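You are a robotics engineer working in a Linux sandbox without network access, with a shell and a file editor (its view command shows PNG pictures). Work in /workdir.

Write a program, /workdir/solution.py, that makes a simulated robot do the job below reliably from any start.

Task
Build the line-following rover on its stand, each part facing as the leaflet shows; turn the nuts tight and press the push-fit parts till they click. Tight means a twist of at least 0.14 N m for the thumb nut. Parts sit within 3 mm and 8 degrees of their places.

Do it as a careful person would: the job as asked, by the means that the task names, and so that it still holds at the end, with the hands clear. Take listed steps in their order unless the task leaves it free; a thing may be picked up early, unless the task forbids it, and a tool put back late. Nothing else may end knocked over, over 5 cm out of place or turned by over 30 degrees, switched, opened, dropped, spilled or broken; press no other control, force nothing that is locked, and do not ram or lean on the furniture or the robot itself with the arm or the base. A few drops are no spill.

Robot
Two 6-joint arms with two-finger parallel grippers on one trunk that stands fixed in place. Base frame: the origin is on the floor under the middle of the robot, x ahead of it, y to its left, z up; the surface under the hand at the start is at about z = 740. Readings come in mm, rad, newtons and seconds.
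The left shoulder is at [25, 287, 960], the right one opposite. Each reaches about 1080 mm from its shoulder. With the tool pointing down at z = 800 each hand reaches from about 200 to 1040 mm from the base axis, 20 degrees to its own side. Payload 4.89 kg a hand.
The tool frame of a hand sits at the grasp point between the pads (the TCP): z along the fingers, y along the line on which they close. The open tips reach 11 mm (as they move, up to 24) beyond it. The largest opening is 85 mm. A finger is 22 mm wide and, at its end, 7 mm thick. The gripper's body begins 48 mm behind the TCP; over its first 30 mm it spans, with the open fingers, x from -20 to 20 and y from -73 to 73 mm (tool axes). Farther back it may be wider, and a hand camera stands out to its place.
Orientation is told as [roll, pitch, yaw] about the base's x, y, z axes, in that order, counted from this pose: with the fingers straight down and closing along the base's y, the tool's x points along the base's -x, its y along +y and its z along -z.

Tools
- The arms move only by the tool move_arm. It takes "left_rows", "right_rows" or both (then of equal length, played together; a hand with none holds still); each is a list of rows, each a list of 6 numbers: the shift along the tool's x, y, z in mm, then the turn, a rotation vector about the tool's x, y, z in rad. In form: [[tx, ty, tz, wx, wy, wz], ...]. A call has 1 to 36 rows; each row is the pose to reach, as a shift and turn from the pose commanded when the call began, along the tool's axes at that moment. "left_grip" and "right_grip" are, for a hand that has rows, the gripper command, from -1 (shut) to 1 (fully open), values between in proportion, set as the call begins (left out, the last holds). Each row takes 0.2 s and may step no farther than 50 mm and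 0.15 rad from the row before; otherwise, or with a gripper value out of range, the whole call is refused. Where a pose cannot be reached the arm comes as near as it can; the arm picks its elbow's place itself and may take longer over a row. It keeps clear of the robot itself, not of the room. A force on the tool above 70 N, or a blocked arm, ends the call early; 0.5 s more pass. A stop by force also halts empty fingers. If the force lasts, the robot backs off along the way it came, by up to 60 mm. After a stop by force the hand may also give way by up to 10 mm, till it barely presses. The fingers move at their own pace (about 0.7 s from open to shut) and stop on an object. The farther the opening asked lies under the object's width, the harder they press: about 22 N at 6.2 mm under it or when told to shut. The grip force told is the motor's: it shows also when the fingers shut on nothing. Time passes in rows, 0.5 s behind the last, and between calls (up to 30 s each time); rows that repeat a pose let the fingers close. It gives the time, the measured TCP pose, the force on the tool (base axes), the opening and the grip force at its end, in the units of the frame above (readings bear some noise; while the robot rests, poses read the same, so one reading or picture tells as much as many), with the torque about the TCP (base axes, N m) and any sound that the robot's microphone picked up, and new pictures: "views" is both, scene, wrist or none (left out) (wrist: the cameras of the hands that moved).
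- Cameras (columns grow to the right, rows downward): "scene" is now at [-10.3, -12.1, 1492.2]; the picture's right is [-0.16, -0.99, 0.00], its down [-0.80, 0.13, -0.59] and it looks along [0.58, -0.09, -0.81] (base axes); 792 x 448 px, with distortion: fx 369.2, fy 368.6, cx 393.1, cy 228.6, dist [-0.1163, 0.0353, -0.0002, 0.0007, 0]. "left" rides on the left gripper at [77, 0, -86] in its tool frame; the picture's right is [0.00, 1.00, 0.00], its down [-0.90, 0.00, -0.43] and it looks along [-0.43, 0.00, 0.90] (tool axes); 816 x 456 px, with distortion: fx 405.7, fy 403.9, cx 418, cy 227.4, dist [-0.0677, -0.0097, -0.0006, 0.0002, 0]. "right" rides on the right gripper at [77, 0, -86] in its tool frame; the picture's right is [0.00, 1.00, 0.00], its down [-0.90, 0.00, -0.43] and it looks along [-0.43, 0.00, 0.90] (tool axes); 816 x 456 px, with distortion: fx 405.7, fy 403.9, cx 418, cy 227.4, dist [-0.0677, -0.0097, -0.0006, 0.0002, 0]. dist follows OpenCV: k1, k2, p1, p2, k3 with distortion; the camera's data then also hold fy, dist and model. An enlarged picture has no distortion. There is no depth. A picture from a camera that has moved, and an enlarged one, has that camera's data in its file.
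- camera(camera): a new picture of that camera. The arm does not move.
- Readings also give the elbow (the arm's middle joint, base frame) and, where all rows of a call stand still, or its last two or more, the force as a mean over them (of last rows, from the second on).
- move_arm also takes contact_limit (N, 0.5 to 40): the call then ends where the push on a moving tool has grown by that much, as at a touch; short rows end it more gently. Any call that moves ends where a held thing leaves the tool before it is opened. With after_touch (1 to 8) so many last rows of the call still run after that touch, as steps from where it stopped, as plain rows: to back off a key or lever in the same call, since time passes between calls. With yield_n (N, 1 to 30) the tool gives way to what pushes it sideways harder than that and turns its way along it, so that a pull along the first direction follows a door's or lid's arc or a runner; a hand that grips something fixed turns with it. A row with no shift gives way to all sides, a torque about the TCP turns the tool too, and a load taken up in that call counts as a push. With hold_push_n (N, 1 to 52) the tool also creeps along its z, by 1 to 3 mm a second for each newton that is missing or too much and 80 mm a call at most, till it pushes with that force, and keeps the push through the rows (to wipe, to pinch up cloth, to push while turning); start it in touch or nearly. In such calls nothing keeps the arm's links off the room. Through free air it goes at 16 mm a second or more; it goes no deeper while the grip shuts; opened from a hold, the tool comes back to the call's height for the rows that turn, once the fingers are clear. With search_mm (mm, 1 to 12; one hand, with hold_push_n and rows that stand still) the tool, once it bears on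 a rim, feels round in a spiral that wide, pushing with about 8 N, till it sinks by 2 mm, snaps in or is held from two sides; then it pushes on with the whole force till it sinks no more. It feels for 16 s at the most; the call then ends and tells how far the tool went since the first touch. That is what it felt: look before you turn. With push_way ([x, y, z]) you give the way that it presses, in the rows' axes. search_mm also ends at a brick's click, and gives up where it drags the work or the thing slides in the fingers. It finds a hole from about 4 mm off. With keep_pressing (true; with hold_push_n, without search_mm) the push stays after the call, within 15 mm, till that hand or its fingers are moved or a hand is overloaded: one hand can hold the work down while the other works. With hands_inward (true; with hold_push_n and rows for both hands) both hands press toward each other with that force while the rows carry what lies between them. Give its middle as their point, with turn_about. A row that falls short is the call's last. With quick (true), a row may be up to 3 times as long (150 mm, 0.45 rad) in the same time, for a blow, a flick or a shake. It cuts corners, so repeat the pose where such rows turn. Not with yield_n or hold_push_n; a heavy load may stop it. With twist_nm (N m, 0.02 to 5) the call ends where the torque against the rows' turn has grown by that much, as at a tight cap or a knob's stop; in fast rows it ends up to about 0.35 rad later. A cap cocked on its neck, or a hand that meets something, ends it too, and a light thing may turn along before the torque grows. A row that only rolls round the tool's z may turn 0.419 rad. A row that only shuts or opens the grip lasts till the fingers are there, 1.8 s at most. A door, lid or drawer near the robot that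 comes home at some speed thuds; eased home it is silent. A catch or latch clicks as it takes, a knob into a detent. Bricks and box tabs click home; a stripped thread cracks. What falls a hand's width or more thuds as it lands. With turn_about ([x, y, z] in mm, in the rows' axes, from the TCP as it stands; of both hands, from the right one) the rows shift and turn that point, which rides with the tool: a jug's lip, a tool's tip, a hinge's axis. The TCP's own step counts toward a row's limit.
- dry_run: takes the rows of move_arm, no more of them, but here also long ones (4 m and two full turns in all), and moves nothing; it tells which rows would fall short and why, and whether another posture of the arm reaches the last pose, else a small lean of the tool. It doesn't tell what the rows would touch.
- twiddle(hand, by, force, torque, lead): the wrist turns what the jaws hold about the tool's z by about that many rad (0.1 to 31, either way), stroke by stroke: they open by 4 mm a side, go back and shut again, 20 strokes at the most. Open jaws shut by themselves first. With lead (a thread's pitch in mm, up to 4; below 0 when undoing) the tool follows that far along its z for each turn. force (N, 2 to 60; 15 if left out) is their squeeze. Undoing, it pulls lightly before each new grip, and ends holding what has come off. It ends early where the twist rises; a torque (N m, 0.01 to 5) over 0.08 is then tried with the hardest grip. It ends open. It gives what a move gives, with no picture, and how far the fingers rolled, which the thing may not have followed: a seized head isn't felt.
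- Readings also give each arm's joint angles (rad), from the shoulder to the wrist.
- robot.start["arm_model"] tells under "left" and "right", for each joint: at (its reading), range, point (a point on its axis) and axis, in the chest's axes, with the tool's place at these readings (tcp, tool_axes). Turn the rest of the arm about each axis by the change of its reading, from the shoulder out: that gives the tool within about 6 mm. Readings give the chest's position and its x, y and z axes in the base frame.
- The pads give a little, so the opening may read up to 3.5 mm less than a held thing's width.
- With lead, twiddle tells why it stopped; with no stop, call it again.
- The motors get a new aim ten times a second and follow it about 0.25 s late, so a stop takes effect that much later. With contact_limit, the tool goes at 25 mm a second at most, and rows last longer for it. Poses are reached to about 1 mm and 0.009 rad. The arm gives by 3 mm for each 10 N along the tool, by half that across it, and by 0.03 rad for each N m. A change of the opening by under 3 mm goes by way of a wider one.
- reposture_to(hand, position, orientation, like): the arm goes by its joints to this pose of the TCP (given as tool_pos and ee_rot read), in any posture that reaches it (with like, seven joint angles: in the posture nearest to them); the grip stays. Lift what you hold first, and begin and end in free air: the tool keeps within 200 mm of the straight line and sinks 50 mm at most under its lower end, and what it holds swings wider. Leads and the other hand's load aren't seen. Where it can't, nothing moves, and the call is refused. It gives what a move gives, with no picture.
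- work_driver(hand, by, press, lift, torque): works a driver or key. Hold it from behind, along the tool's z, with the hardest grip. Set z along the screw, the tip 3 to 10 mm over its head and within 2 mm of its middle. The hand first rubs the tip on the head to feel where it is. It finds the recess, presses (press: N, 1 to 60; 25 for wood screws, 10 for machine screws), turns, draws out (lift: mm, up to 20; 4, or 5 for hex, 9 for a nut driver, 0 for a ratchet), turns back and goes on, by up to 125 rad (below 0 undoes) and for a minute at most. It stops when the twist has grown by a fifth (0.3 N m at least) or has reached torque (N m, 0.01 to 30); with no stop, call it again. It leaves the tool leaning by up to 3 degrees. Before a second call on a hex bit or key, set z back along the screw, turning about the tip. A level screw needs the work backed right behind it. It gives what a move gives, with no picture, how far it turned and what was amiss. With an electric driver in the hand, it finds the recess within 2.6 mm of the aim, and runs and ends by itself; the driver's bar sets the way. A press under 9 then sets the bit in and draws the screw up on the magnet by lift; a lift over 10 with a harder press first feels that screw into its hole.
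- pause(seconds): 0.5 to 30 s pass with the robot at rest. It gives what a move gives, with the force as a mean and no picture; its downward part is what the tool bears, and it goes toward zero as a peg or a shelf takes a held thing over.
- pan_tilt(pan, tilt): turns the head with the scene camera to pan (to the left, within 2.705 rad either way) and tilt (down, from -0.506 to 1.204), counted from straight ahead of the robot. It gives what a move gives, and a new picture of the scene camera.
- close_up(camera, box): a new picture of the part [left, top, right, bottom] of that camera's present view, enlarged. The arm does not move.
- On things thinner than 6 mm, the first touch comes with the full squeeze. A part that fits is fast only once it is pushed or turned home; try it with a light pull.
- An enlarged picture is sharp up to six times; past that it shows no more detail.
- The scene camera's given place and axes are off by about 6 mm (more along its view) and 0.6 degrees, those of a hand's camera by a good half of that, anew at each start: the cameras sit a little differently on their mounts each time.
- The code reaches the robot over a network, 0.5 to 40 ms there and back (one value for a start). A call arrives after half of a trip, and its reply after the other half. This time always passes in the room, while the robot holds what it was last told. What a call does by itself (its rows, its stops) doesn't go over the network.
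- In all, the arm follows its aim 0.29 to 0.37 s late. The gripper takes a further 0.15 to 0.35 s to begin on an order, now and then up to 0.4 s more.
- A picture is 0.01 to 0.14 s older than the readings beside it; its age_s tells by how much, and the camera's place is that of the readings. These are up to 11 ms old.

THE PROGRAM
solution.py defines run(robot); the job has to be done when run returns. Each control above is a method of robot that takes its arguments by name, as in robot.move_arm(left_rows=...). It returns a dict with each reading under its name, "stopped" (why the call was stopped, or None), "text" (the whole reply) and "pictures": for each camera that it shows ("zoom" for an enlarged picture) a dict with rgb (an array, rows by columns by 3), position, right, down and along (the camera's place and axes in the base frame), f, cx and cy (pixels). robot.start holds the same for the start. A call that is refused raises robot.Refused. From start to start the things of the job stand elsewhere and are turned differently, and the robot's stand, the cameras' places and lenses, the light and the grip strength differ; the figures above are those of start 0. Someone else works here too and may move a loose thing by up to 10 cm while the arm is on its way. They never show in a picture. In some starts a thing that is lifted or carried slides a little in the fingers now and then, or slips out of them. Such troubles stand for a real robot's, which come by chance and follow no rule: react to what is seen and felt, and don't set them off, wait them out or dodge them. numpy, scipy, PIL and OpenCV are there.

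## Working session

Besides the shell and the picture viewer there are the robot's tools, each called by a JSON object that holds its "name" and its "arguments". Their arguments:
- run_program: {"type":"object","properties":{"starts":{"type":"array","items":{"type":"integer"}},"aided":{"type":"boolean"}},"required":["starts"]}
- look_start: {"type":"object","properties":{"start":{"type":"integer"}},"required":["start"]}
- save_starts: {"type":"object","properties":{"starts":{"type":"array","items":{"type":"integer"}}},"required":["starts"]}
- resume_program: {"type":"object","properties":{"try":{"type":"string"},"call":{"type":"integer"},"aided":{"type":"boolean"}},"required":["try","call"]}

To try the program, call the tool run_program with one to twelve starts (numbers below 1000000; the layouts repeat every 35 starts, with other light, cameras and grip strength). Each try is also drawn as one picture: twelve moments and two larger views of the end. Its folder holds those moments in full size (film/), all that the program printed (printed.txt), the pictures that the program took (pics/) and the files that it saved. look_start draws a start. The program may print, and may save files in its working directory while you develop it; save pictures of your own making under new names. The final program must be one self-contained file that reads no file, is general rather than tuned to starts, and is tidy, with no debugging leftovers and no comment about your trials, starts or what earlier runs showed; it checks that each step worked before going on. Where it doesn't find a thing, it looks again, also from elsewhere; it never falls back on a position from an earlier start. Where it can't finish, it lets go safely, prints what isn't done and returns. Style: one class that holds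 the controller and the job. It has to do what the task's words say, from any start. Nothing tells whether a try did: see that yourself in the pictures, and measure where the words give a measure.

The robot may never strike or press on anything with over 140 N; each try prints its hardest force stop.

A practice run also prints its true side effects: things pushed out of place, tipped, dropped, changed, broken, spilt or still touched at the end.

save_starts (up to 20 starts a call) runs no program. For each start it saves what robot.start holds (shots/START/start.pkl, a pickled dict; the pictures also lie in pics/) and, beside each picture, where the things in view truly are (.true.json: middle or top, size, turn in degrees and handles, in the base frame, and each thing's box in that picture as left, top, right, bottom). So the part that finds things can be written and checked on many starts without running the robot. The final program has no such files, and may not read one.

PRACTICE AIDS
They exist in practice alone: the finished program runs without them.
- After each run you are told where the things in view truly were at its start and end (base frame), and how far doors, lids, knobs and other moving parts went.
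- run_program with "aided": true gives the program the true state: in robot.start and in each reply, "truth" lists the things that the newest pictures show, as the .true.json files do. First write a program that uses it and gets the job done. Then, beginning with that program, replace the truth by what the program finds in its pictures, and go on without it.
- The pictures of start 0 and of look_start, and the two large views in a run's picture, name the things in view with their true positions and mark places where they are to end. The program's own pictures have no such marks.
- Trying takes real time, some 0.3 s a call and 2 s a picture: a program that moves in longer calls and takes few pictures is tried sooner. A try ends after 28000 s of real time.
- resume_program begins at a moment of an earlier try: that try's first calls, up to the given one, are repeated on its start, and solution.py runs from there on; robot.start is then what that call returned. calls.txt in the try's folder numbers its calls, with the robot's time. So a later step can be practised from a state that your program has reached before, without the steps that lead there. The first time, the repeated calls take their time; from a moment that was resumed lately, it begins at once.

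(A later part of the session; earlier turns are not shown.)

```bash
cd /workdir && cat src/e_vision.py
```

```text
# ---------------------------------------------------------------- pictures

# For each colour: the ends of its line in the plane of ln(red / green) and ln(blue / green), the width of that line,
# and the least and most brightness, with the surroundings at 1.
TINTS = {'red': ((0.45, -0.03), (1.6, -0.25), 0.19, 0.1, 3),
         'blue': ((-0.2, 0.36), (-1.2, 1.2), 0.19, 0.1, 3),
         'green': ((-0.42, -0.25), (-1.6, -0.75), 0.18, 0.1, 3),
         'purple': ((0.15, 0.33), (0.8, 1.3), 0.16, 0.1, 3),
         'orange': ((0.44, -0.3), (0.75, -1.0), 0.13, 0.25, 3),
         'amber': ((0.44, -0.7), (0.55, -2.3), 0.17, 0.2, 3),
         'yellow': ((0.16, -0.8), (0.28, -2.8), 0.15, 0.15, 3),
         'teal': ((-0.17, 0.05), (-0.7, 0.2), 0.1, 0.1, 0.72),
         'white': ((-0.05, 0.03), (0.14, -0.22), 0.09, 0.55, 3),
         'black': ((-0.05, 0.02), (0.12, -0.2), 0.2, 0, 0.52),
         'metal': ((-0.15, 0.1), (0.2, -0.35), 0.1, 0.2, 3),
         'brass': ((0, -0.2), (0.25, -0.9), 0.15, 0.2, 3),
         'wood': ((0.14, -0.26), (0.36, -0.62), 0.06, 0.4, 1.6),
         'table': ((-0.02, 0), (-0.25, 0.14), 0.055, 0.5, 1.3)}
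LEVEL = 150.0


def likeness(rgb):
    """For each pixel and colour, from 0 to 1, how well a surface of that colour would explain it."""
    tint = np.log((rgb[..., [0, 2]] + 6) / (rgb[..., 1:2] + 6))
    brightness = rgb @ np.array([0.33, 0.47, 0.2]) / LEVEL
    result = np.ones(rgb.shape[:-1] + (len(COLOURS),), np.float32)
    for name, (start, end, width, least, most) in TINTS.items():
        line, offset = np.subtract(end, start), tint - start
        aside = offset - np.clip(offset @ line / (line @ line), 0, 1)[..., None] * line
        inside = np.clip((brightness - least) / 0.12 + 1, 0, 1) * np.clip((most - brightness) / 0.12 + 1, 0, 1)
        result[..., COLOUR[name]] = np.exp(-0.5 * ((aside ** 2).sum(-1) / width ** 2) ** 1.5) * inside
    return result


def evidence_table():
    """For each of 64^3 pixel values and each colour: from -1 (surely not that) to 1 (that, and no background)."""
    levels = np.arange(64) * 4 + 1.5
    like = likeness(np.stack(np.meshgrid(levels, levels, levels, indexing='ij'), -1).reshape(-1, 3))
    ground = np.repeat(like[:, [COLOUR['wood'], COLOUR['table']]].max(1, keepdims=True), len(COLOURS), 1)
    ground[:, COLOUR['wood']], ground[:, COLOUR['table']] = like[:, COLOUR['table']], like[:, COLOUR['wood']]
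    for shiny in ('white', 'brass'):
        like[:, COLOUR[shiny]] = np.maximum(like[:, COLOUR[shiny]], 0.8 * like[:, [COLOUR['wood'], COLOUR['table']]].max(1))
    table = like * (1 - ground) - (1 - like) * (1 + ground) / 2
    table[:, COLOUR['any']] = 0
    return table


EVIDENCE = evidence_table()


def balanced(rgb):
    """The picture with the colour cast taken out, so that table and boards look as usual."""
    rgb = cv2.GaussianBlur(rgb.astype(np.float32), (0, 0), 0.7)
    sample = rgb[::12, ::12].reshape(-1, 3)
    brightness = sample.mean(1)
    sample = sample[brightness > 0.6 * np.percentile(brightness, 75)]
    gain = np.clip(LEVEL / np.median(sample.mean(1)), 0.75, 1.6)
    shifts = np.linspace(-0.16, 0.16, 9)
    casts = np.array([[red, 0, blue] for red in shifts for blue in shifts])
    like = likeness(sample[::4] * gain * np.exp(casts)[:, None])
    merit = like[..., [COLOUR['wood'], COLOUR['table']]].max(-1).mean(1) - 3 * (casts ** 2).sum(1)
    weight = np.exp((merit - merit.max()) / 0.02)
    return rgb * (gain * np.exp(weight @ casts / weight.sum())).astype(np.float32)


def make_view(picture, camera, screens=()):
    """A picture without distortion, its camera's pose, and the (body, pose) pairs that may hide things in it."""
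    rgb = balanced(picture['rgb'])
    return Record(rgb=rgb, lab=cv2.cvtColor(np.minimum(rgb / 300, 1), cv2.COLOR_RGB2Lab), camera=camera,
                  eye=camera[:3, 3], focal=picture['f'], centre=np.array([picture['cx'], picture['cy']]) - 0.5,
                  size=np.array(rgb.shape[1::-1]), screens=list(screens))


def screened(view, things, without=None):
    """The same view with more things that may hide something in it, and without a body that is looked for."""
    screens = [pair for pair in view.screens if pair[0] is not without] + [(t.body, t.pose) for t in things]
    return Record(**{**vars(view), 'screens': screens})


def project(view, points):
    local = apply(inverse(view.camera), points)
    return local[..., :2] / np.maximum(local[..., 2:], 1) * view.focal + view.centre


def rays(view, pixels):
    flat = (np.asarray(pixels, float) - view.centre) / view.focal
    return unit(np.concatenate([flat, np.ones_like(flat[..., :1])], -1)) @ view.camera[:3, :3].T


def on_level(view, pixels, height):
    """Where the rays through pixels reach a height."""
    along = rays(view, pixels)
    return view.eye + along * (height - view.eye[2]) / np.minimum(along[..., 2:], -0.01)


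def seen(view, points):
    """Which points are in the picture with nothing known before them."""
    pixels = project(view, points)
    clear = ((pixels > 3) & (pixels < view.size - 4)).all(1)
    far = np.linalg.norm(points - view.eye, axis=1)
    for body, place in view.screens:
        depth = cast(body, apply(inverse(place), view.eye), unit(points - view.eye) @ place[:3, :3])
        clear &= depth.min(0) > far - 1
    return clear


def sample(image, pixels):
    return cv2.remap(image, pixels.astype(np.float32), None, cv2.INTER_LINEAR, borderMode=cv2.BORDER_REPLICATE)


def codes(rgb):
    """Each pixel's row in the table of evidence."""
    level = np.clip(rgb / np.maximum(rgb.max(-1, keepdims=True) / 255, 1) / 4, 0, 63).astype(np.int32)
    return (level[..., 0] * 64 + level[..., 1]) * 64 + level[..., 2]


# ---------------------------------------------------------------- fitting shapes to pictures

AREA_WORTH = 1 / 6
FOUND, CERTAIN = 0.2, 0.5  # the shares of evidence at which a thing counts as seen, and as beyond doubt


def surface(body, eye):
    """An even scatter of the body's points that face the eye, their colours, and the area that each stands for."""
    middle = (body.low + body.high) / 2
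    axes = between(Z, middle - eye)
    span = (body.corners - middle) @ axes[:, :2]
    step = max(0.7 * body.spacing, np.sqrt(np.prod(np.ptp(span, axis=0)) / 700))
    lines = [np.arange(low, high, step) for low, high in zip(1.08 * span.min(0), 1.08 * span.max(0))]
    along = unit(middle + np.stack(np.meshgrid(*lines), -1).reshape(-1, 2) @ axes[:, :2].T - eye)
    depth = cast(body, eye, along)
    met = np.isfinite(depth.min(0))
    return eye + along[met] * depth.min(0)[met, None], body.colour[depth.argmin(0)[met]], step ** 2


def edges_near(view, body, place, reach):
    """Looks across the body's outline, by `reach` either way, for the three likeliest edges at each point."""
    line = outline(body, apply(inverse(place), view.eye))
    points, out = apply(place, line.points), line.out @ place[:3, :3].T
    keep = seen(view, points) & seen(view, points + out * min(reach, 2))
    if keep.sum() < 4:
        return None
    points, out, inner, outer = points[keep], out[keep], line.inner[keep], line.outer[keep]
    tangents = body.edges[line.index[keep], 3:6] @ place[:3, :3].T
    pixels = project(view, points)
    ahead = project(view, points + tangents) - pixels
    scale = view.focal / np.median((points - view.eye) @ view.camera[:3, 2])
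    along = unit(ahead)
    normal = along[:, ::-1] * (1, -1)
    normal *= np.sign(((project(view, points + out) - pixels) * normal).sum(1, keepdims=True) + 1e-9)
    step = max(0.5, reach * scale / 24)
    lag = max(1, round(1 / step))
    offsets = step * np.arange(-(count := int(max(reach * scale, 2) / step) + 4 * lag), count + 1)
    grid = pixels[:, None] + offsets[:, None] * normal[:, None]
    lab = sum(sample(view.lab, grid + shift * along[:, None]) for shift in (-1.5, 0, 1.5)) / 3 * (1, 1.5, 1.5)
    slope = np.linalg.norm(lab[:, 2 * lag:] - lab[:, :-2 * lag], axis=2)[:, 2 * lag:-2 * lag]
    code = codes(sample(view.rgb, grid))
    ours = EVIDENCE[code, inner[:, None]] - EVIDENCE[code, outer[:, None]]
    change = (ours[:, :-6 * lag] - ours[:, 6 * lag:]) / 2
    worth = slope / (slope + 5) * np.clip(0.75 + change, 0.15, 1.25)
    before, peak, after = slope[:, :-2], slope[:, 1:-1], slope[:, 2:]
    worth = worth[:, 1:-1] * (peak >= before) * (peak > after)
    found = offsets[3 * lag + 1:-3 * lag - 1] + step * np.clip(
        0.5 * (before - after) / np.minimum(before - 2 * peak + after, -1e-6), -0.5, 0.5)
    best = np.argsort(-worth, axis=1)[:, :3]
    pull = np.stack([((project(view, points + axis * 0.01) - pixels) * normal).sum(1) for axis in (X, Y, Z)], 1)
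    length = np.minimum(np.linalg.norm(ahead, axis=1) / scale, 1) * body.spacing * np.where(line.crease[keep], 0.2, 1)
    return Record(points=points, pull=pull * 100 / scale, length=length, grain=1 / scale,
                  found=np.take_along_axis(found, best, 1) / scale, worth=np.take_along_axis(worth, best, 1))


def stiffness(shift, angle, axes=np.eye(3)):
    """How firmly a pose is believed, from the spread of its place and of its angles along some axes."""
    spread = np.r_[np.broadcast_to(shift, 3), np.broadcast_to(angle, 3)]
    both = np.kron(np.eye(2), axes)
    return both @ np.diag(spread ** -2.0) @ both.T


def twist_between(a, b):
    return np.r_[b[:3, 3] - a[:3, 3], turn_vector(b[:3, :3] @ a[:3, :3].T)]


def refine(body, place, views, reaches=(4, 2, 1), belief=stiffness(6, 0.25)):
    """Moves a pose until the body's outline lies on edges of the views. Gives the pose and its stiffness."""
    start, firmness = place, belief
    for reach in reaches:
        parts = [e for e in (edges_near(view, body, place, reach) for view in views) if e]
        if not parts:
            break
        points, pull, length, found, worth = (np.concatenate([getattr(e, name) for e in parts])
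                                              for name in ('points', 'pull', 'length', 'found', 'worth'))
        noise = np.concatenate([np.full(len(e.points), np.hypot(0.12, 0.4 * e.grain)) for e in parts])[:, None]
        lever = np.c_[pull, np.cross(points - place[:3, 3], pull)]
        step, back = np.zeros(6), twist_between(place, start)
        for width in reach * np.array([0.7, 0.6, 0.5, 0.4, 0.3, 0.25, 0.2, 0.2]):
            near = worth * np.exp(-0.5 * (found - (lever @ step)[:, None]) ** 2 / (width ** 2 + noise ** 2))
            share = near / (near.sum(1, keepdims=True) + 0.25) * length[:, None] / 8 / noise ** 2
            firmness = belief + lever.T @ (lever * share.sum(1, keepdims=True))
            step = np.linalg.solve(firmness, lever.T @ (share * found).sum(1) + belief @ back)
        place = pose(place[:3, 3] + step[:3], turn(step[3:]) @ place[:3, :3])
    return place, firmness


def rate(body, place, views, slack=0.35):
    """How well the views bear out a pose: the sum of the evidence, the most it could be, and its share of that."""
    on_edges = on_faces = length = extent = 0.0
    for view in views:
        edges = edges_near(view, body, place, 3 * slack)
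        if not edges:
            continue
        near = np.exp(-0.5 * edges.found ** 2 / (slack ** 2 + edges.grain ** 2))
        on_edges += (2 * np.minimum(edges.worth * near, 0.8).max(1) - 0.6) @ edges.length
        length += edges.length.sum()
        points, colours, area = surface(body, apply(inverse(place), view.eye))
        points = apply(place, points)
        pixels, shown = sample(view.rgb, project(view, points)[None])[0], seen(view, points)
        on_faces += EVIDENCE[codes(pixels), colours][shown].sum() * area * AREA_WORTH
        extent += shown.sum() * area * AREA_WORTH
    total, amount = on_edges + on_faces, length + extent
    share = min(total / max(amount, 1), 1.5 * on_edges / max(length, 1))
    return Record(pose=place, total=total, amount=amount, share=share)


def patch(view, centre, radius, grain):
    """The view around a point, square to the line of sight: maps of edges in six directions, then of each colour."""
    axes = between(Z, centre - view.eye)
    line = np.arange(-(half := int(radius / grain)), half + 1) * grain
    points = centre + np.stack(np.meshgrid(line, line), -1) @ axes[:, :2].T
    shown = seen(view, points[::3, ::3].reshape(-1, 3)).reshape((2 * half) // 3 + 1, -1)
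    shown = cv2.resize(shown.astype(np.float32), points.shape[:2])
    pixels = project(view, points)
    blur = max(0.4 * grain * view.focal / np.linalg.norm(centre - view.eye), 0.3)
    lab, rgb = (sample(cv2.GaussianBlur(image, (0, 0), blur), pixels) for image in (view.lab, view.rgb))
    right, down = (cv2.Sobel(lab, cv2.CV_32F, *way) / 4 for way in ((1, 0), (0, 1)))
    maps = []
    for angle in np.arange(6) * np.pi / 6:
        c, s = np.float32(np.cos(angle)), np.float32(np.sin(angle))
        edge = np.linalg.norm(c * right + s * down, axis=2) - np.linalg.norm(c * down - s * right, axis=2) - 1.5
        edge = np.maximum(edge, 0)
        maps.append(2 * cv2.GaussianBlur(cv2.dilate(edge / (edge + 5), np.ones((2, 2))), (0, 0), 0.8) - 0.6)
    maps = np.concatenate([maps, np.moveaxis(EVIDENCE[codes(rgb)], 2, 0)]) * shown
    return Record(maps=maps.astype(np.float32), axes=axes, eye=view.eye, half=half)


def match(body, place, area, shifts, grain):
    """The evidence in a patch for the body at a pose, with each of these shifts."""
    eye = apply(inverse(place), area.eye)
    line, (points, colours, weight) = outline(body, eye), surface(body, eye)
    axes = place[:3, :3].T @ area.axes
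    out, tangents = line.out @ axes, body.edges[line.index, 3:6] @ axes
    layers = np.r_[np.round(np.arctan2(out[:, 1], out[:, 0]) * 6 / np.pi).astype(int) % 6, 6 + colours]
    weights = np.r_[np.hypot(tangents[:, 0], tangents[:, 1]) * body.spacing * np.where(line.crease, 0.2, 1),
                    np.full(len(points), weight * AREA_WORTH)].astype(np.float32)
    local = (np.r_[line.points, points] - eye) @ axes
    moves = np.round(shifts @ area.axes[:, :2] / grain).astype(int)
    first, size = moves.min(0), np.ptp(moves, axis=0) + 1
    corner = np.round(local[:, :2] / local[:, 2:] * np.linalg.norm(eye) / grain).astype(int) + area.half + first
    corner = np.clip(corner, 0, 2 * area.half + 1 - size)
    windows = np.lib.stride_tricks.sliding_window_view(area.maps, size[::-1], (1, 2))
    scores = np.tensordot(weights, windows[layers, corner[:, 1], corner[:, 0]], 1)
    return scores[moves[:, 1] - first[1], moves[:, 0] - first[0]]


def resting_turns(part, yaws=None):
    """The ways in which a part may be turned when it lies on something level."""
    turns = []
    for up in part.rests:
        upright = part.spin is not None and abs(up[part.spin]) > 0.9
        for yaw in [0] if upright else np.arange(0, 2 * np.pi - 0.01, np.pi / 12) if yaws is None else yaws:
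            axes = pose(axes=turn(Z * yaw) @ between(up, Z))
            if all(difference(part, axes, other)[1] > 0.01 for other in turns[-24:] if len(part.flips) > 1):
                turns.append(axes)
    return [t[:3, :3] for t in turns]


def search(part, near, views, reach, floors, turns, tilts=0, keep=6):
    """The likeliest poses of a part that lies within reach of a point, on a floor at one of these heights."""
    body = part.body
    size = size_of(body)
    grain = max(0.55 * body.spacing, reach / 28)
    centre = np.r_[near[:2], np.mean(floors) + min(size / 2, lowest(body, turns[0]))]
    areas = [patch(view, centre, 1.15 * (size + reach) + np.ptp(floors) + 0.5 * size, grain) for view in views]
    line = np.arange(-reach, reach + 0.01, grain)
    grid = np.stack(np.meshgrid(line, line, np.array(floors, float) - centre[2]), -1).reshape(-1, 3)
    grid = grid[np.hypot(grid[:, 0], grid[:, 1]) <= reach]

    def best_place(axes):
        shifts = grid + Z * lowest(body, axes)
        scores = sum(match(body, pose(centre, axes), area, shifts, grain) for area in areas)
        return Record(total=scores.max(), pose=pose(centre + shifts[scores.argmax()], axes))

    found = distinct(part, [best_place(axes) for axes in turns], 0.3)
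    for _ in range(tilts):
        leans = [turn(Z * k * np.pi / 3) @ X * 0.3 for k in range(6)]
        found += [best_place(turn(lean) @ guess.pose[:3, :3]) for guess in found[:4] for lean in leans]
        found = distinct(part, found, 0.25)
    return [guess.pose for guess in distinct(part, found, 0.5)[:keep]]


def distinct(part, guesses, angle, most=12):
    """The best guesses, without those that are nearly the same as a better one."""
    kept = []
    for guess in sorted(guesses, key=lambda g: -g.total):
        if len(kept) < most and all((difference(part, guess.pose, k.pose) > np.array([8, angle])).any() for k in kept):
            kept.append(guess)
    return kept


def settle(part, guesses, views, reaches=(4, 2, 1)):
    """Refines and rates guesses; gives the distinct ones, best first."""
    return distinct(part, [rate(part.body, refine(part.body, guess, views, reaches)[0], views) for guess in guesses], 0.5)


def by_its_hole(place, views):
    """A wheel's pose, turned round if its hub's hole is on the other side. None if no view shows a face well."""
    view = max(views, key=lambda view: abs(unit(view.eye - place[:3, 3]) @ place[:3, 1]))
    facing = unit(view.eye - place[:3, 3]) @ place[:3, 1]
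    place = place if facing > 0 else place @ HALF_TURN['z']
    ring = np.array([turn(Y * k * np.pi / 6) @ X for k in range(12)])
    points = apply(place, np.array([0.8, 1.6, 4.9])[:, None, None] * ring + 11 * Y)
    if abs(facing) < 0.55 or not seen(view, points[2]).all():
        return None
    light = sample(view.rgb, project(view, points))[..., :2].mean(2)
    return place if np.percentile(light[:2], 30) < 0.68 * np.median(light[2]) else place @ HALF_TURN['z']


def covered(view, solids_at):
    """The pixels that some (solid, pose) pairs take up."""
    mask = np.zeros(view.size[::-1], np.uint8)
    signs = np.array(list(itertools.product((1, -1), repeat=3)))
    for solid, place in solids_at:
        corners = project(view, apply(place, solid.centre + signs * (solid.half + 1.5)))
        cv2.fillConvexPoly(mask, cv2.convexHull(np.clip(corners, -5000, 5000).astype(np.int32)), 1)
    return mask > 0


def hints(view, part, known):
    """Where a picture has the part's colour, or for a shiny part any contrast, that no known thing accounts for."""
    shiny = COLOURS[part.colour] in ('white', 'brass')
    solids = [(solid, t.pose) for t in known for solid in t.body.solids]
    alike = (part.colour, COLOUR['white'], COLOUR['metal'], COLOUR['any']) if shiny else (part.colour, COLOUR['white'])
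    evidence = EVIDENCE[codes(view.rgb), part.colour]
    heat = np.maximum(evidence, 0)
    heat[covered(view, [pair for pair in solids if pair[0].colour in alike])] = 0
    if shiny:
        lab = np.clip(view.lab * 2 + (0, 128, 128), 0, 255).astype(np.uint8)
        contrast = np.linalg.norm(lab.astype(np.float32) - cv2.medianBlur(lab, int(view.focal / 16) * 2 + 1), axis=2)
        contrast[covered(view, [pair for pair in solids if pair[0].colour != COLOUR['wood'] or pair[0].half.max() < 60])] = 0
        heat = np.maximum(heat / 2, np.clip(contrast / 30 - 0.15, 0, 1) * (evidence > -0.45))
    shown = ~covered(view, [(solid, place) for body, place in view.screens for solid in body.solids])
    return np.dstack([heat * shown, shown]).astype(np.float32)


def spots(part, views, known, middle, extent, heights, most):
    """The places in an area, at some heights, where the views agree best that the part may be."""
    lines = [np.arange(-half, half, 2.5) + centre for centre, half in zip(middle, extent)]
    images, found = [hints(view, part, known) for view in views], []
    for height in heights:
        grid = np.stack(np.meshgrid(*lines, height), -1)[:, :, 0]
        total = sum(cv2.remap(image, project(view, grid).astype(np.float32), None, cv2.INTER_LINEAR)
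                    for view, image in zip(views, images))
        heat = cv2.GaussianBlur(total[..., 0] / (total[..., 1] + 0.3), (0, 0), max(size_of(part.body) / 12, 1.6))
        long = 2 * int(size_of(part.body) / 2.5) + 15
        heat -= np.maximum(*[cv2.morphologyEx(heat, cv2.MORPH_OPEN, np.ones(size)) for size in ((1, long), (long, 1))])
        peaks = (heat == cv2.dilate(heat, np.ones((9, 9)))) & (heat > 0.04)
        found += zip(heat[peaks], grid[peaks])
    kept = []
    for _, place in sorted(found, key=lambda pair: -pair[0]):
        if all(np.hypot(*(place - other)[:2]) > 0.7 * size_of(part.body) for other in kept):
            kept.append(place)
    return kept[:most]


def between_boards(view, height):
    """The point on a level where the view is most like a gap between the two wooden boards."""
    grid = np.stack(np.meshgrid(np.arange(300, 1100, 10.0), np.arange(-900, 901, 10.0), height), -1)[:, :, 0]
    wood = cv2.blur(EVIDENCE[codes(sample(view.rgb, project(view, grid))), COLOUR['wood']], (22, 26))
    merit = np.roll(wood, 24, 0) + np.roll(wood, -24, 0) - wood / 2
    return grid[np.unravel_index(merit.argmax(), merit.shape)]


def best_views(views, point, radius, count=3):
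    """The views that show all round a point from nearest."""
    ring = point + radius * np.array([(0, 0, 0), X, -X, Y, -Y, Z])
    shown = [(seen(view, ring).mean(), view) for view in views]
    shown.sort(key=lambda pair: np.linalg.norm(pair[1].eye - point) / (pair[0] + 0.01))
    return [view for share, view in shown[:count] if share > 0.6]


def hand_eye(views, fits):
    """From fits of one fixed body in several views: the error of the camera's mount, and the body's true pose."""
    first, effects, weights = fits[0][0], [], []
    for view, (place, firmness) in zip(views, fits):
        axes, none = view.camera[:3, :3], np.zeros((3, 3))
        swing = np.cross(axes.T, place[:3, 3] - view.eye).T
        effects.append(np.block([[np.eye(3), none, -axes, -swing], [none, np.eye(3), none, -axes]]))
        weights.append(np.linalg.inv(np.linalg.inv(firmness) + np.linalg.inv(stiffness(0.15, 0.001))))
    twists, trust = [twist_between(first, place) for place, _ in fits], np.ones(len(fits))
    for _ in range(6):
        normal = np.diag(np.r_[np.zeros(6), np.full(3, 5.0 ** -2), np.full(3, 0.01 ** -2)])
        normal += sum(t * e.T @ w @ e for t, e, w in zip(trust, effects, weights))
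        solution = np.linalg.solve(normal, sum(t * e.T @ w @ d for t, e, w, d in zip(trust, effects, weights, twists)))
        misses = [d - e @ solution for e, d in zip(effects, twists)]
        trust = np.array([1 / (1 + m @ w @ m / 40) for m, w in zip(misses, weights)])
    body_shift, body_turn, mount_shift, mount_turn = solution.reshape(4, 3)
    return pose(mount_shift, turn(mount_turn)), pose(first[:3, 3] + body_shift, turn(body_turn) @ first[:3, :3])


def true_mount(views, mount, place):
    """A hand camera's mount and the chassis' pose, from rough ones and views of it. None if too few views show it."""
    for reach in (30, 6):
        shown, fits = [], []
        for view in views:
            view.camera = view.tool @ mount
            view.eye = view.camera[:3, 3]
            guess = search(CHASSIS, place[:3, 3], [view], reach, [place[2, 3] - 3], [place[:3, :3]])[0]
            fit = refine(CHASSIS.body, guess, [view], (5, 2.5, 1.2, 0.7))
            if rate(CHASSIS.body, fit[0], [view]).share > FOUND / 2:
                shown.append(view)
                fits.append(fit)
        if len(shown) < 4:
            return None
        error, place = hand_eye(shown, fits)
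        mount, place = mount @ error, pose(place[:3, 3], between(place[:3, 2], Z) @ place[:3, :3])
    return mount, place
```

```bash
cd /workdir && sed -n 1,430p src/f_job.py
```

```text
# ---------------------------------------------------------------- the job

HEADROOM = 105.0                    # above the table, nothing loose reaches this high
WORK_AREA = (65, -45, 0), (305, 480)  # its middle in the chassis' frame, and half its length and width
ON_LEVEL = stiffness((20, 20, 1), (0.005, 0.005, 0.2))
IN_STAND = stiffness((1.5, 1.5, 0.2), (0.002, 0.002, 0.015))
TIGHT = 0.2                         # the twist in N m at which a nut is surely tight
ATTEMPTS = 12                       # how often a step is begun afresh


class RoverBuilder:
    """Moves the arms, keeps track of where everything is, and builds the rover."""

    def __init__(self, robot):
        self.robot, self.state = robot, robot.start
        self.mounts = {hand: HAND_CAMERA for hand in SIDE}
        self.table = 740.0
        self.bases = {}      # the chassis and, once it is on, the deck, each with the parts fitted to it
        self.furniture = []  # the stand, the boards, the deck's rest and the leaflet
        self.loose = []      # the parts that lie about
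        self.load = None     # the part in a hand, with its pose in the tool's frame
        self.last_seen = {}  # for each kind of part, where the one being worked on was last seen or felt
        self.mishaps = []    # the hands and tool poses with which this step has failed so far
        self.phantoms = []   # things that seemed to be parts, but not from near
        self.owed = 0        # how many clicks or tight twists are lacking for all fitted parts to be fast
        self.popped = False  # whether something has been heard to pop out of its seat during this step
        self.grips = {}      # for each kind of part, the ways to hold it
        self.to_do = list(STEPS)

    # ------------------------------------------------------------ moving

    def tool(self, hand):
        axes = Rotation.from_euler('xyz', self.state[hand + '_ee_rot']).as_matrix() @ downward()
        return pose(self.state[hand + '_tool_pos'], axes)

    def width(self, hand):
        return self.state[hand + '_width']

    def play(self, hand, poses, opening=None, **options):
        """Moves through poses, counted from where the hand stands. False if something stopped it."""
        if opening is not None:
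            options[hand + '_grip'] = float(np.clip(2 * opening / OPEN - 1, -1, 1))
        base = self.tool(hand)
        for first in range(0, len(poses), 22):
            batch = poses[first:first + 22]
            steps = [inverse(base) @ goal for goal in batch]
            rows = [np.round(np.r_[step[:3, 3], turn_vector(step[:3, :3])], 5).tolist() for step in steps]
            self.state, base = self.robot.move_arm(**{hand + '_rows': rows}, **options), batch[-1]
            self.listen()
            if self.state['stopped']:
                return False
        return True

    def listen(self):
        heard = ' '.join(line for line in self.state['text'].splitlines() if line.startswith('heard'))
        self.owed += heard.count('pop') - heard.count('snap')
        self.popped |= 'pop' in heard

    def move(self, hand, goal, opening=None, stride=40.0, **options):
        return self.play(hand, path(hand, self.tool(hand), goal, stride) + [goal], opening, **options)

    def stay(self, hand, rows, opening=None, **options):
        return self.play(hand, [self.tool(hand)] * rows, opening, **options)

    def home_in(self, hand, goal, within):
        """Moves gently to a pose and takes out what is left of the error."""
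        for _ in range(5):
            shift, angle = gap(self.tool(hand), goal)
            if shift < within and angle < 0.006:
                break
            if not self.move(hand, goal, stride=10, contact_limit=6):
                return False
        return True

    def resistance(self, hand, way):
        return -np.dot(self.state.get(hand + '_mean force', self.state[hand + '_wrist_force']), way)

    def nudge(self, hand, shift):
        self.play(hand, [shifted(self.tool(hand), shift)] * 3)

    def advance(self, hand, way, length, most):
        """Feels its way forward by `length`, or until a click or a resistance of `most`; then takes the push off."""
        start, owed, free = self.tool(hand), self.owed, 2
        for _ in range(50):
            left = length - (self.tool(hand) - start)[:3, 3] @ way
            if left < 0.5 or self.owed != owed or self.resistance(hand, way) > most or self.dropped(hand):
                break
            if free < 2 or left < 2:
                self.nudge(hand, way * max(most / 20, 0.6))
                free = free + 1 if self.resistance(hand, way) < 1.2 else 0
                continue
            end, rows, free = shifted(self.tool(hand), way * left), [], 0
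            while left > 0:
                left = max(left - np.clip(left / 8, 0.7, 3), 0)
                rows.append(shifted(end, -way * left))
            if self.play(hand, rows, contact_limit=2.5):
                break
        for _ in range(4):
            if self.resistance(hand, way) > 2.5:
                self.nudge(hand, -way * self.resistance(hand, way) / 4)

    def travel(self, hand, goal, opening=None):
        """Goes to a pose by a way that keeps clear of everything."""
        start, points = self.tool(hand), self.obstacles()
        span = (0, OPEN) if opening is not None else (self.width(hand),) * 2
        far = np.hypot(*(goal - start)[:2, 3]) > 70
        floors = self.table, self.table + far * (30 if self.load else HEADROOM - 15), self.table

        def room(tool, floor):
            return clearance(hand, tool, span, points, floor, self.load) if reachable(hand, tool, 3) else -99

        enough, best, most = min(15, room(start, self.table) - 2, room(goal, self.table) - 2), None, -np.inf
        for rise, back in sorted(itertools.product((0, 30, 60, 110, 180, 260), (0, 70, 160)), key=sum):
            height = max(start[2, 3], goal[2, 3]) + rise
            up, over = (shifted(p, (height - p[2, 3]) * Z - back * X) for p in (start, goal))
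            legs = [path(hand, a, b) for a, b in ((start, up), (up, over), (over, goal))]
            least = [min(room(tool, floor) for tool in leg) for leg, floor in zip(legs, floors)]
            merit = min(least[0] - min(enough, 0), *least[1:])
            if merit > most:
                best, most = legs[0] + legs[1] + legs[2], merit
            if merit >= max(enough, 0):
                break
        if most >= min(enough, 3) and self.play(hand, best + [goal] * 2, opening) and gap(self.tool(hand), goal)[0] < 10:
            return True
        self.mishaps.append((hand, goal))
        return False

    def back_off(self, hand, length=55):
        return self.move(hand, self.tool(hand) @ pose(-length * Z), stride=20)

    def park(self, hand):
        goal = pose((480, SIDE[hand] * 500, 1080), downward())
        if gap(self.tool(hand), goal)[0] > 20 and not self.travel(hand, goal, OPEN):
            raise RuntimeError(f'the {hand} arm finds no way back')

    def use(self, hand):
        """Makes room for one hand by parking the other."""
        self.park('left' if hand == 'right' else 'right')

    # ------------------------------------------------------------ what is where

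    @property
    def chassis(self):
        return self.bases['chassis'].pose

    def fixed(self):
        return list(self.bases.values()) + self.furniture

    def known(self, without=None):
        return self.fixed() + [t for t in self.loose if t is not without]

    def screens(self, part):
        """The things that may hide a part."""
        return [t for t in self.known(part) if t.kind not in BOARDS.values()
                and np.hypot(*(t.pose - part.pose)[:2, 3]) < size_of(t.body) + 120]

    def forget(self, part):
        self.loose = [t for t in self.loose if t is not part]

    def obstacles(self, things=None):
        things = self.known() if things is None else things
        points = np.concatenate([np.empty((0, 3))] + [apply(t.pose, t.body.skin) for t in things])
        return points[points[:, 2] > self.table + 2]

    def relief(self, things, middle, extent):
        """A grid over an area, each point raised to the top of the things there."""
        lines = [np.arange(-half, half + 1, 6.0) + centre for centre, half in zip(middle, extent)]
        grid = np.stack(np.meshgrid(*lines, self.table, indexing='ij'), -1)[:, :, 0]
        points = self.obstacles(things)
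        cells = np.round((points[:, :2] - grid[0, 0, :2]) / 6).astype(int)
        inside = ((cells >= 0) & (cells < grid.shape[:2])).all(1)
        np.maximum.at(grid[..., 2], tuple(cells[inside].T), points[inside, 2])
        return grid

    def floors(self, point, radius):
        """The heights at which something may rest near a point."""
        tops = self.relief([t for t in self.fixed() if t.kind is not LEAFLET], point, (radius, radius))[..., 2]
        low, high = np.percentile(tops, (5, 90))
        high = max(high, low + min(radius / 6, 12))
        return np.linspace(low, high, int((high - low) / 5 + 0.5) + 1)

    def track(self, base, views, part):
        """Finds again where the rover is, which has some play in its stand. A part may hide some of it."""
        views = [screened(view, [part], base.body) for view in views]
        change = refine(base.body, base.pose, views, (3, 1.5, 0.8), IN_STAND)[0] @ inverse(base.pose)
        for each in self.bases.values():
            each.pose = change @ each.pose

    def missing(self, part):
        return sum(step.kind is part for step in self.to_do) - sum(t.kind is part for t in self.loose)

    # ------------------------------------------------------------ looking

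    def picture(self, camera, centre, half):
        """An enlarged picture about a pixel, `half` rows up and down, with its camera's pose as given."""
        size = np.array(self.robot.start['pictures'][camera]['rgb'].shape[1::-1])
        half = size * np.clip(half / size[1], 0.1, 0.5)
        centre = np.clip(centre, half, size - half)
        frame_box = [int(round(v)) for v in np.r_[centre - half, centre + half]]
        picture = self.robot.close_up(camera=camera, box=frame_box)['pictures']['zoom']
        axes = Rotation.from_matrix(np.transpose([picture[way] for way in ('right', 'down', 'along')])).as_matrix()
        return picture, pose(picture['position'], axes)

    def look(self, hand, point, radius, screens=()):
        """A view of what lies within a radius of a point, by a hand's camera from where it stands."""
        lens, tool = self.robot.start['pictures'][hand], self.tool(hand)
        local = apply(inverse(tool @ self.mounts[hand]), point)
        scale = lens['f'] / local[2]
        picture, given = self.picture(hand, local[:2] * scale + (lens['cx'], lens['cy']), radius * scale)
        tool[:3, :3] = given[:3, :3] @ HAND_CAMERA[:3, :3].T
        view = make_view(picture, tool @ self.mounts[hand],
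                         [(shape(fingers(self.width(hand)), 50), tool)] + [(t.body, t.pose) for t in screens])
        view.tool = tool
        return view

    def go_and_look(self, hand, point, radius, cost, ranges=(220, 290, 370), without=None):
        """Looks at a point from the place that costs least and gives a free sight. None if there is none."""
        others = [t for t in self.known(without) if np.hypot(*(t.pose[:3, 3] - point)[:2]) < size_of(t.body) + 120]
        points, options = self.obstacles(), []
        for far, yaw, lean in itertools.product(ranges, np.arange(-4, 4) * np.pi / 4, (0.35, 0, -0.3, -0.6)):
            axes = downward(yaw, lean)
            tool = pose(point - axes @ apply(HAND_CAMERA, far * Z), axes)
            if reachable(hand, tool):
                options.append((cost(tool, axes @ HAND_CAMERA[:3, 2]) + (far - ranges[0]) / 250, tool))

        def hindrance(tool):
            if clearance(hand, tool, (OPEN, OPEN), points, self.table + HEADROOM - 20) < 20:
                return np.inf
            eye = apply(tool, HAND_CAMERA[:3, 3])
            depths = [cast(t.body, apply(inverse(t.pose), eye), unit([point - eye]) @ t.pose[:3, :3]).min() for t in others]
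            return 2.0 * (min(depths, default=np.inf) < np.linalg.norm(point - eye) - 15)

        self.use(hand)
        tool = cheapest(options, hindrance)[1]
        if tool is None or not self.travel(hand, tool, OPEN):
            return None
        return self.look(hand, point, radius, self.screens(without) if without else ())

    def look_anew(self, hand, point, radius, views, axis=None, **options):
        """Adds a view of a point from a direction unlike those of the views so far, and roughly along an axis."""
        roll = posture(hand, self.tool(hand)).roll
        wanted = 0.75 if len(views) < 2 else 1.3

        def cost(tool, sight):
            novelty = min((np.arccos(np.clip(sight @ unit(point - v.eye), -1, 1)) for v in views), default=wanted)
            slant = np.arccos(-sight[2])
            return (3 * max(wanted - novelty, 0) + 0.1 * abs(posture(hand, tool).roll - roll)
                    + abs(slant - 0.45) * (1.0 if len(views) < 2 else 0.2)
                    + (0 if axis is None else 6 * max(0.65 - abs(sight @ axis), 0)))

        view = self.go_and_look(hand, point, radius, cost, **options)
        if view:
            views.append(view)
        return view

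    def hand_for(self, point):
        return 'left' if point[1] > 0 else 'right'

    # ------------------------------------------------------------ getting to know the room

    def find_stand(self):
        """Finds the chassis and the leaflet, roughly, with the head's camera."""
        square = resting_turns(CHASSIS, np.arange(-0.3, 0.31, 0.1))
        for pan in (0.0, 0.35, -0.35):
            self.state = self.robot.pan_tilt(pan=pan, tilt=0.8)
            lens = self.state['pictures']['scene']
            view = make_view(*self.picture('scene', np.array([lens['cx'], lens['cy']]), 0.4 * lens['f']))
            guesses = search(CHASSIS, between_boards(view, self.table + 8) + 50 * X, [view], 70,
                             [self.table + TABLE_BELOW_CHASSIS - 3], square, keep=3)
            best = max((rate(CHASSIS.body, refine(CHASSIS.body, guess, [view], (8, 4, 2), ON_LEVEL)[0], [view])
                        for guess in guesses), key=lambda fit: fit.total)
            if best.share > FOUND:
                break
        else:
            raise RuntimeError('the chassis is nowhere to be seen')
        self.bases['chassis'] = thing(CHASSIS, best.pose)
        behind = apply(self.chassis, (250, -110, 0))
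        self.state = self.robot.pan_tilt(pan=float(np.arctan2(behind[1], behind[0])), tilt=0.65)
        view = make_view(*self.picture('scene', np.array([lens['cx'], lens['cy']]), 0.45 * lens['f']))
        leaflet = search(LEAFLET, behind, [view], 170, [self.table], resting_turns(LEAFLET, np.arange(-0.8, 0.81, 0.1)))[0]
        self.furniture = [thing(LEAFLET, refine(LEAFLET.body, leaflet, [view], (24, 12, 6), ON_LEVEL)[0])]

    def calibrate(self, hand):
        """Measures how a hand's camera sits on its mount by looking at the chassis from several sides."""
        views = []
        for ranges in ((190, 240, 300), (260, 330, 400)):
            for yaw, lean in ((0, 0.35), (0, -0.6), (0.8, 0), (1.6, -0.3), (-0.8, 0.35), (-1.6, -0.3), (-2.4, 0.35)):
                wanted = pose(axes=downward(yaw * SIDE[hand], lean))
                views.append(self.go_and_look(hand, apply(self.chassis, (5, 0, 0)), 200,
                                              lambda tool, sight: gap(tool, wanted)[1], ranges))
            found = true_mount([view for view in views if view], self.mounts[hand], self.chassis)
            if found:
                self.mounts[hand], self.bases['chassis'].pose = found
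                self.table = self.chassis[2, 3] - TABLE_BELOW_CHASSIS
                return
        raise RuntimeError(f'the {hand} camera gets too few views of the chassis')

    def sweep(self, hand, slant=0.0):
        """Views from above of a hand's side of the work area."""
        views = []
        for row, x in enumerate((265, 140, 15, -110)):
            for y in (140, 350)[::1 if row % 2 else -1]:
                point = apply(self.chassis, (x, SIDE[hand] * y, -TABLE_BELOW_CHASSIS))
                views.append(self.go_and_look(hand, point, 400, lambda tool, sight: abs(np.arccos(-sight[2]) - slant)
                                              + gap(tool, pose(axes=downward(0, 0.35 - slant)))[1], (320, 400, 480)))
        return [view for view in views if view]

    def find_furniture(self, views):
        leaflet = self.furniture[0]
        leaflet.pose = refine(LEAFLET.body, leaflet.pose, views, (12, 6, 3), ON_LEVEL)[0]
        self.furniture.append(thing(STAND, self.chassis))
        for side, part in BOARDS.items():
            near = apply(self.chassis, (-50, side * 244, -24))
            chosen = sorted(views, key=lambda view: np.linalg.norm(view.eye - near))[:5]
            guess = search(part, near, chosen, 60, [self.table], resting_turns(part, np.arange(-0.3, 0.31, 0.05)))[0]
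            self.furniture.append(thing(part, refine(part.body, guess, chosen, (10, 5, 2), ON_LEVEL)[0]))

    def find_deck_rest(self, views, middle, extent):
        """Finds the wooden rest, which may be hidden under the deck in part or wholly."""
        decks, fits = [t for t in self.loose if t.kind is DECK], []
        places = spots(DECK_REST, views, self.known(), middle, extent, [self.table + 12], 4)
        for place in places + [t.pose[:3, 3] for t in decks]:
            chosen = [screened(view, decks) for view in best_views(views, place, 30)]
            if chosen:
                guess = search(DECK_REST, place, chosen, 65, [self.table], resting_turns(DECK_REST))[0]
                fits.append(rate(DECK_REST.body, refine(DECK_REST.body, guess, chosen, (6, 3, 1.5), ON_LEVEL)[0], chosen))
        fits.sort(key=lambda fit: 0.3 * fit.amount - fit.total)
        self.furniture += [thing(DECK_REST, fit.pose) for fit in fits[:1]]

    def identify(self, part, views, places, count, reach=None):
        """Tries the part at some places in turn; gives up to `count` new things that are well borne out."""
        size, fits, found = size_of(part.body), [], []
        for tried, place in enumerate(places):
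            chosen = best_views(views, place, min(size, 30))
            if chosen:
                guesses = search(part, place, chosen, reach or 8 + 0.5 * size, self.floors(place, size + (reach or 0)),
                                 resting_turns(part), tilts=1, keep=3)
                fits += settle(part, guesses, chosen)[:1]
            found = []
            for fit in sorted(fits, key=lambda fit: -fit.share):
                if fit.share > FOUND and len(found) < count and self.vacant(part, fit.pose, found):
                    found.append(thing(part, fit.pose, share=fit.share))
            if len(found) == count and found[-1].share > CERTAIN - 0.02 * tried:
                break
        return found

    def vacant(self, part, place, others):
        """Whether a part at a pose would be clear of the known things and of some others."""
        core = apply(place, part.body.centre[:1])
        others = self.known() + others + [t for t in self.phantoms if t.kind is part]
        return all(distance(t.body.solids, apply(inverse(t.pose), core))[0] > 1.5 for t in others)

    def find_parts(self, part, views, middle, extent):
        """Adds to the loose parts the missing ones of a kind that the views show within an area."""
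        count = self.missing(part)
        if count > 0:
            heights = self.table + np.array([12] + [32] * (part in (SONAR, WHEEL, SPACER)) + [72] * (part is MAST))
            places = spots(part, views, self.known(), middle, extent, heights, 6 * count + 4)
            self.loose += self.identify(part, views, places, count)

    def survey(self):
        for hand in SIDE:
            self.park(hand)
        self.find_stand()
        views = []
        for hand in ('right', 'left'):
            self.calibrate(hand)
            views += self.sweep(hand)
        self.find_furniture(views)
        middle, extent = apply(self.chassis, WORK_AREA[0]), WORK_AREA[1]
        self.find_parts(DECK, views, middle, extent)
        self.find_deck_rest(views, middle, extent)
        for part in (CONTROLLER, RED_MOTOR, BLUE_MOTOR, SONAR, WHEEL, CELL, MAST, SENSOR, NUT, SPACER):
            self.find_parts(part, views, middle, extent)

    def locate(self, part):
        """Looks closely at a loose part until its pose is beyond doubt. False if it is not there."""
        kind_, size = part.kind, size_of(part.body)
        hand, near, views = self.hand_for(part.pose[:3, 3]), part.pose[:3, 3], []
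        for _ in range(6):
            axis = part.pose[:3, 1] if kind_ is WHEEL and views else None
            if not self.look_anew(hand, near, 1.2 * size + 16, views, axis, without=part):
                break
            if len(views) < 2:
                continue
            guesses = search(kind_, near, views[-3:], 18, self.floors(near, size), resting_turns(kind_), tilts=2)
            fits = settle(kind_, guesses + [part.pose], views, (size / 5 + 2, size / 10 + 1, 1.5, 0.8))
            part.pose, part.views = fits[0].pose, views
            if fits[0].share < FOUND and len(views) > 2:
                return False
            if kind_ is WHEEL:
                sided = by_its_hole(part.pose, views)
                if sided is None:
                    continue
                fits = settle(kind_, [sided], views, (1.5, 0.8))
                part.pose = fits[0].pose
            if fits[0].share > FOUND and all(fits[0].total - fit.total > min(0.06 * fits[0].total, 25) for fit in fits[1:]):
                return True
        return len(views) > 1 and fits[0].share > FOUND

    def hunt(self, part, near):
        """Looks for a missing part about a place, and then all over the work area from above and aslant."""
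        if near is not None:
            near, views = np.r_[near[:2], self.table + 10], []
            for _ in range(3):
                self.look_anew(self.hand_for(near), near, 170, views, ranges=(340, 420))
            self.find_parts(part, views, near, (170, 170))
            if self.missing(part) > 0:
                self.loose += self.identify(part, views, [near], 1, reach=50)
        for slant in (0.0, 0.7):
            if not any(t.kind is part for t in self.loose):
                views = self.sweep('left', slant) + self.sweep('right', slant)
                self.find_parts(part, views, apply(self.chassis, WORK_AREA[0]), np.add(WORK_AREA[1], 90))
                if self.missing(part) > 0:
                    tiles = apply(self.chassis, list(itertools.product((-80, 0, 80), (-40, 40), [0])))
                    self.loose += self.identify(part, views, tiles, 1, reach=55)

    # ------------------------------------------------------------ planning

    def hardship(self, hand, tool, opening, points, way_in=(0, 0, 0)):
        """What it costs in room and reach to work at a tool pose that is reached from above or along `way_in`."""
        before = shifted(tool, -np.array(way_in))
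        if not all(reachable(hand, p) for p in (tool, tool @ pose(-55 * Z), shifted(before, 20 * Z))):
            return np.inf
        room = clearance(hand, tool, opening, points, self.table, most=4)
        if room > 0.7 and np.any(way_in):
            room = clearance(hand, before, opening, points, self.table, most=room)
        if room < 0.7:
```

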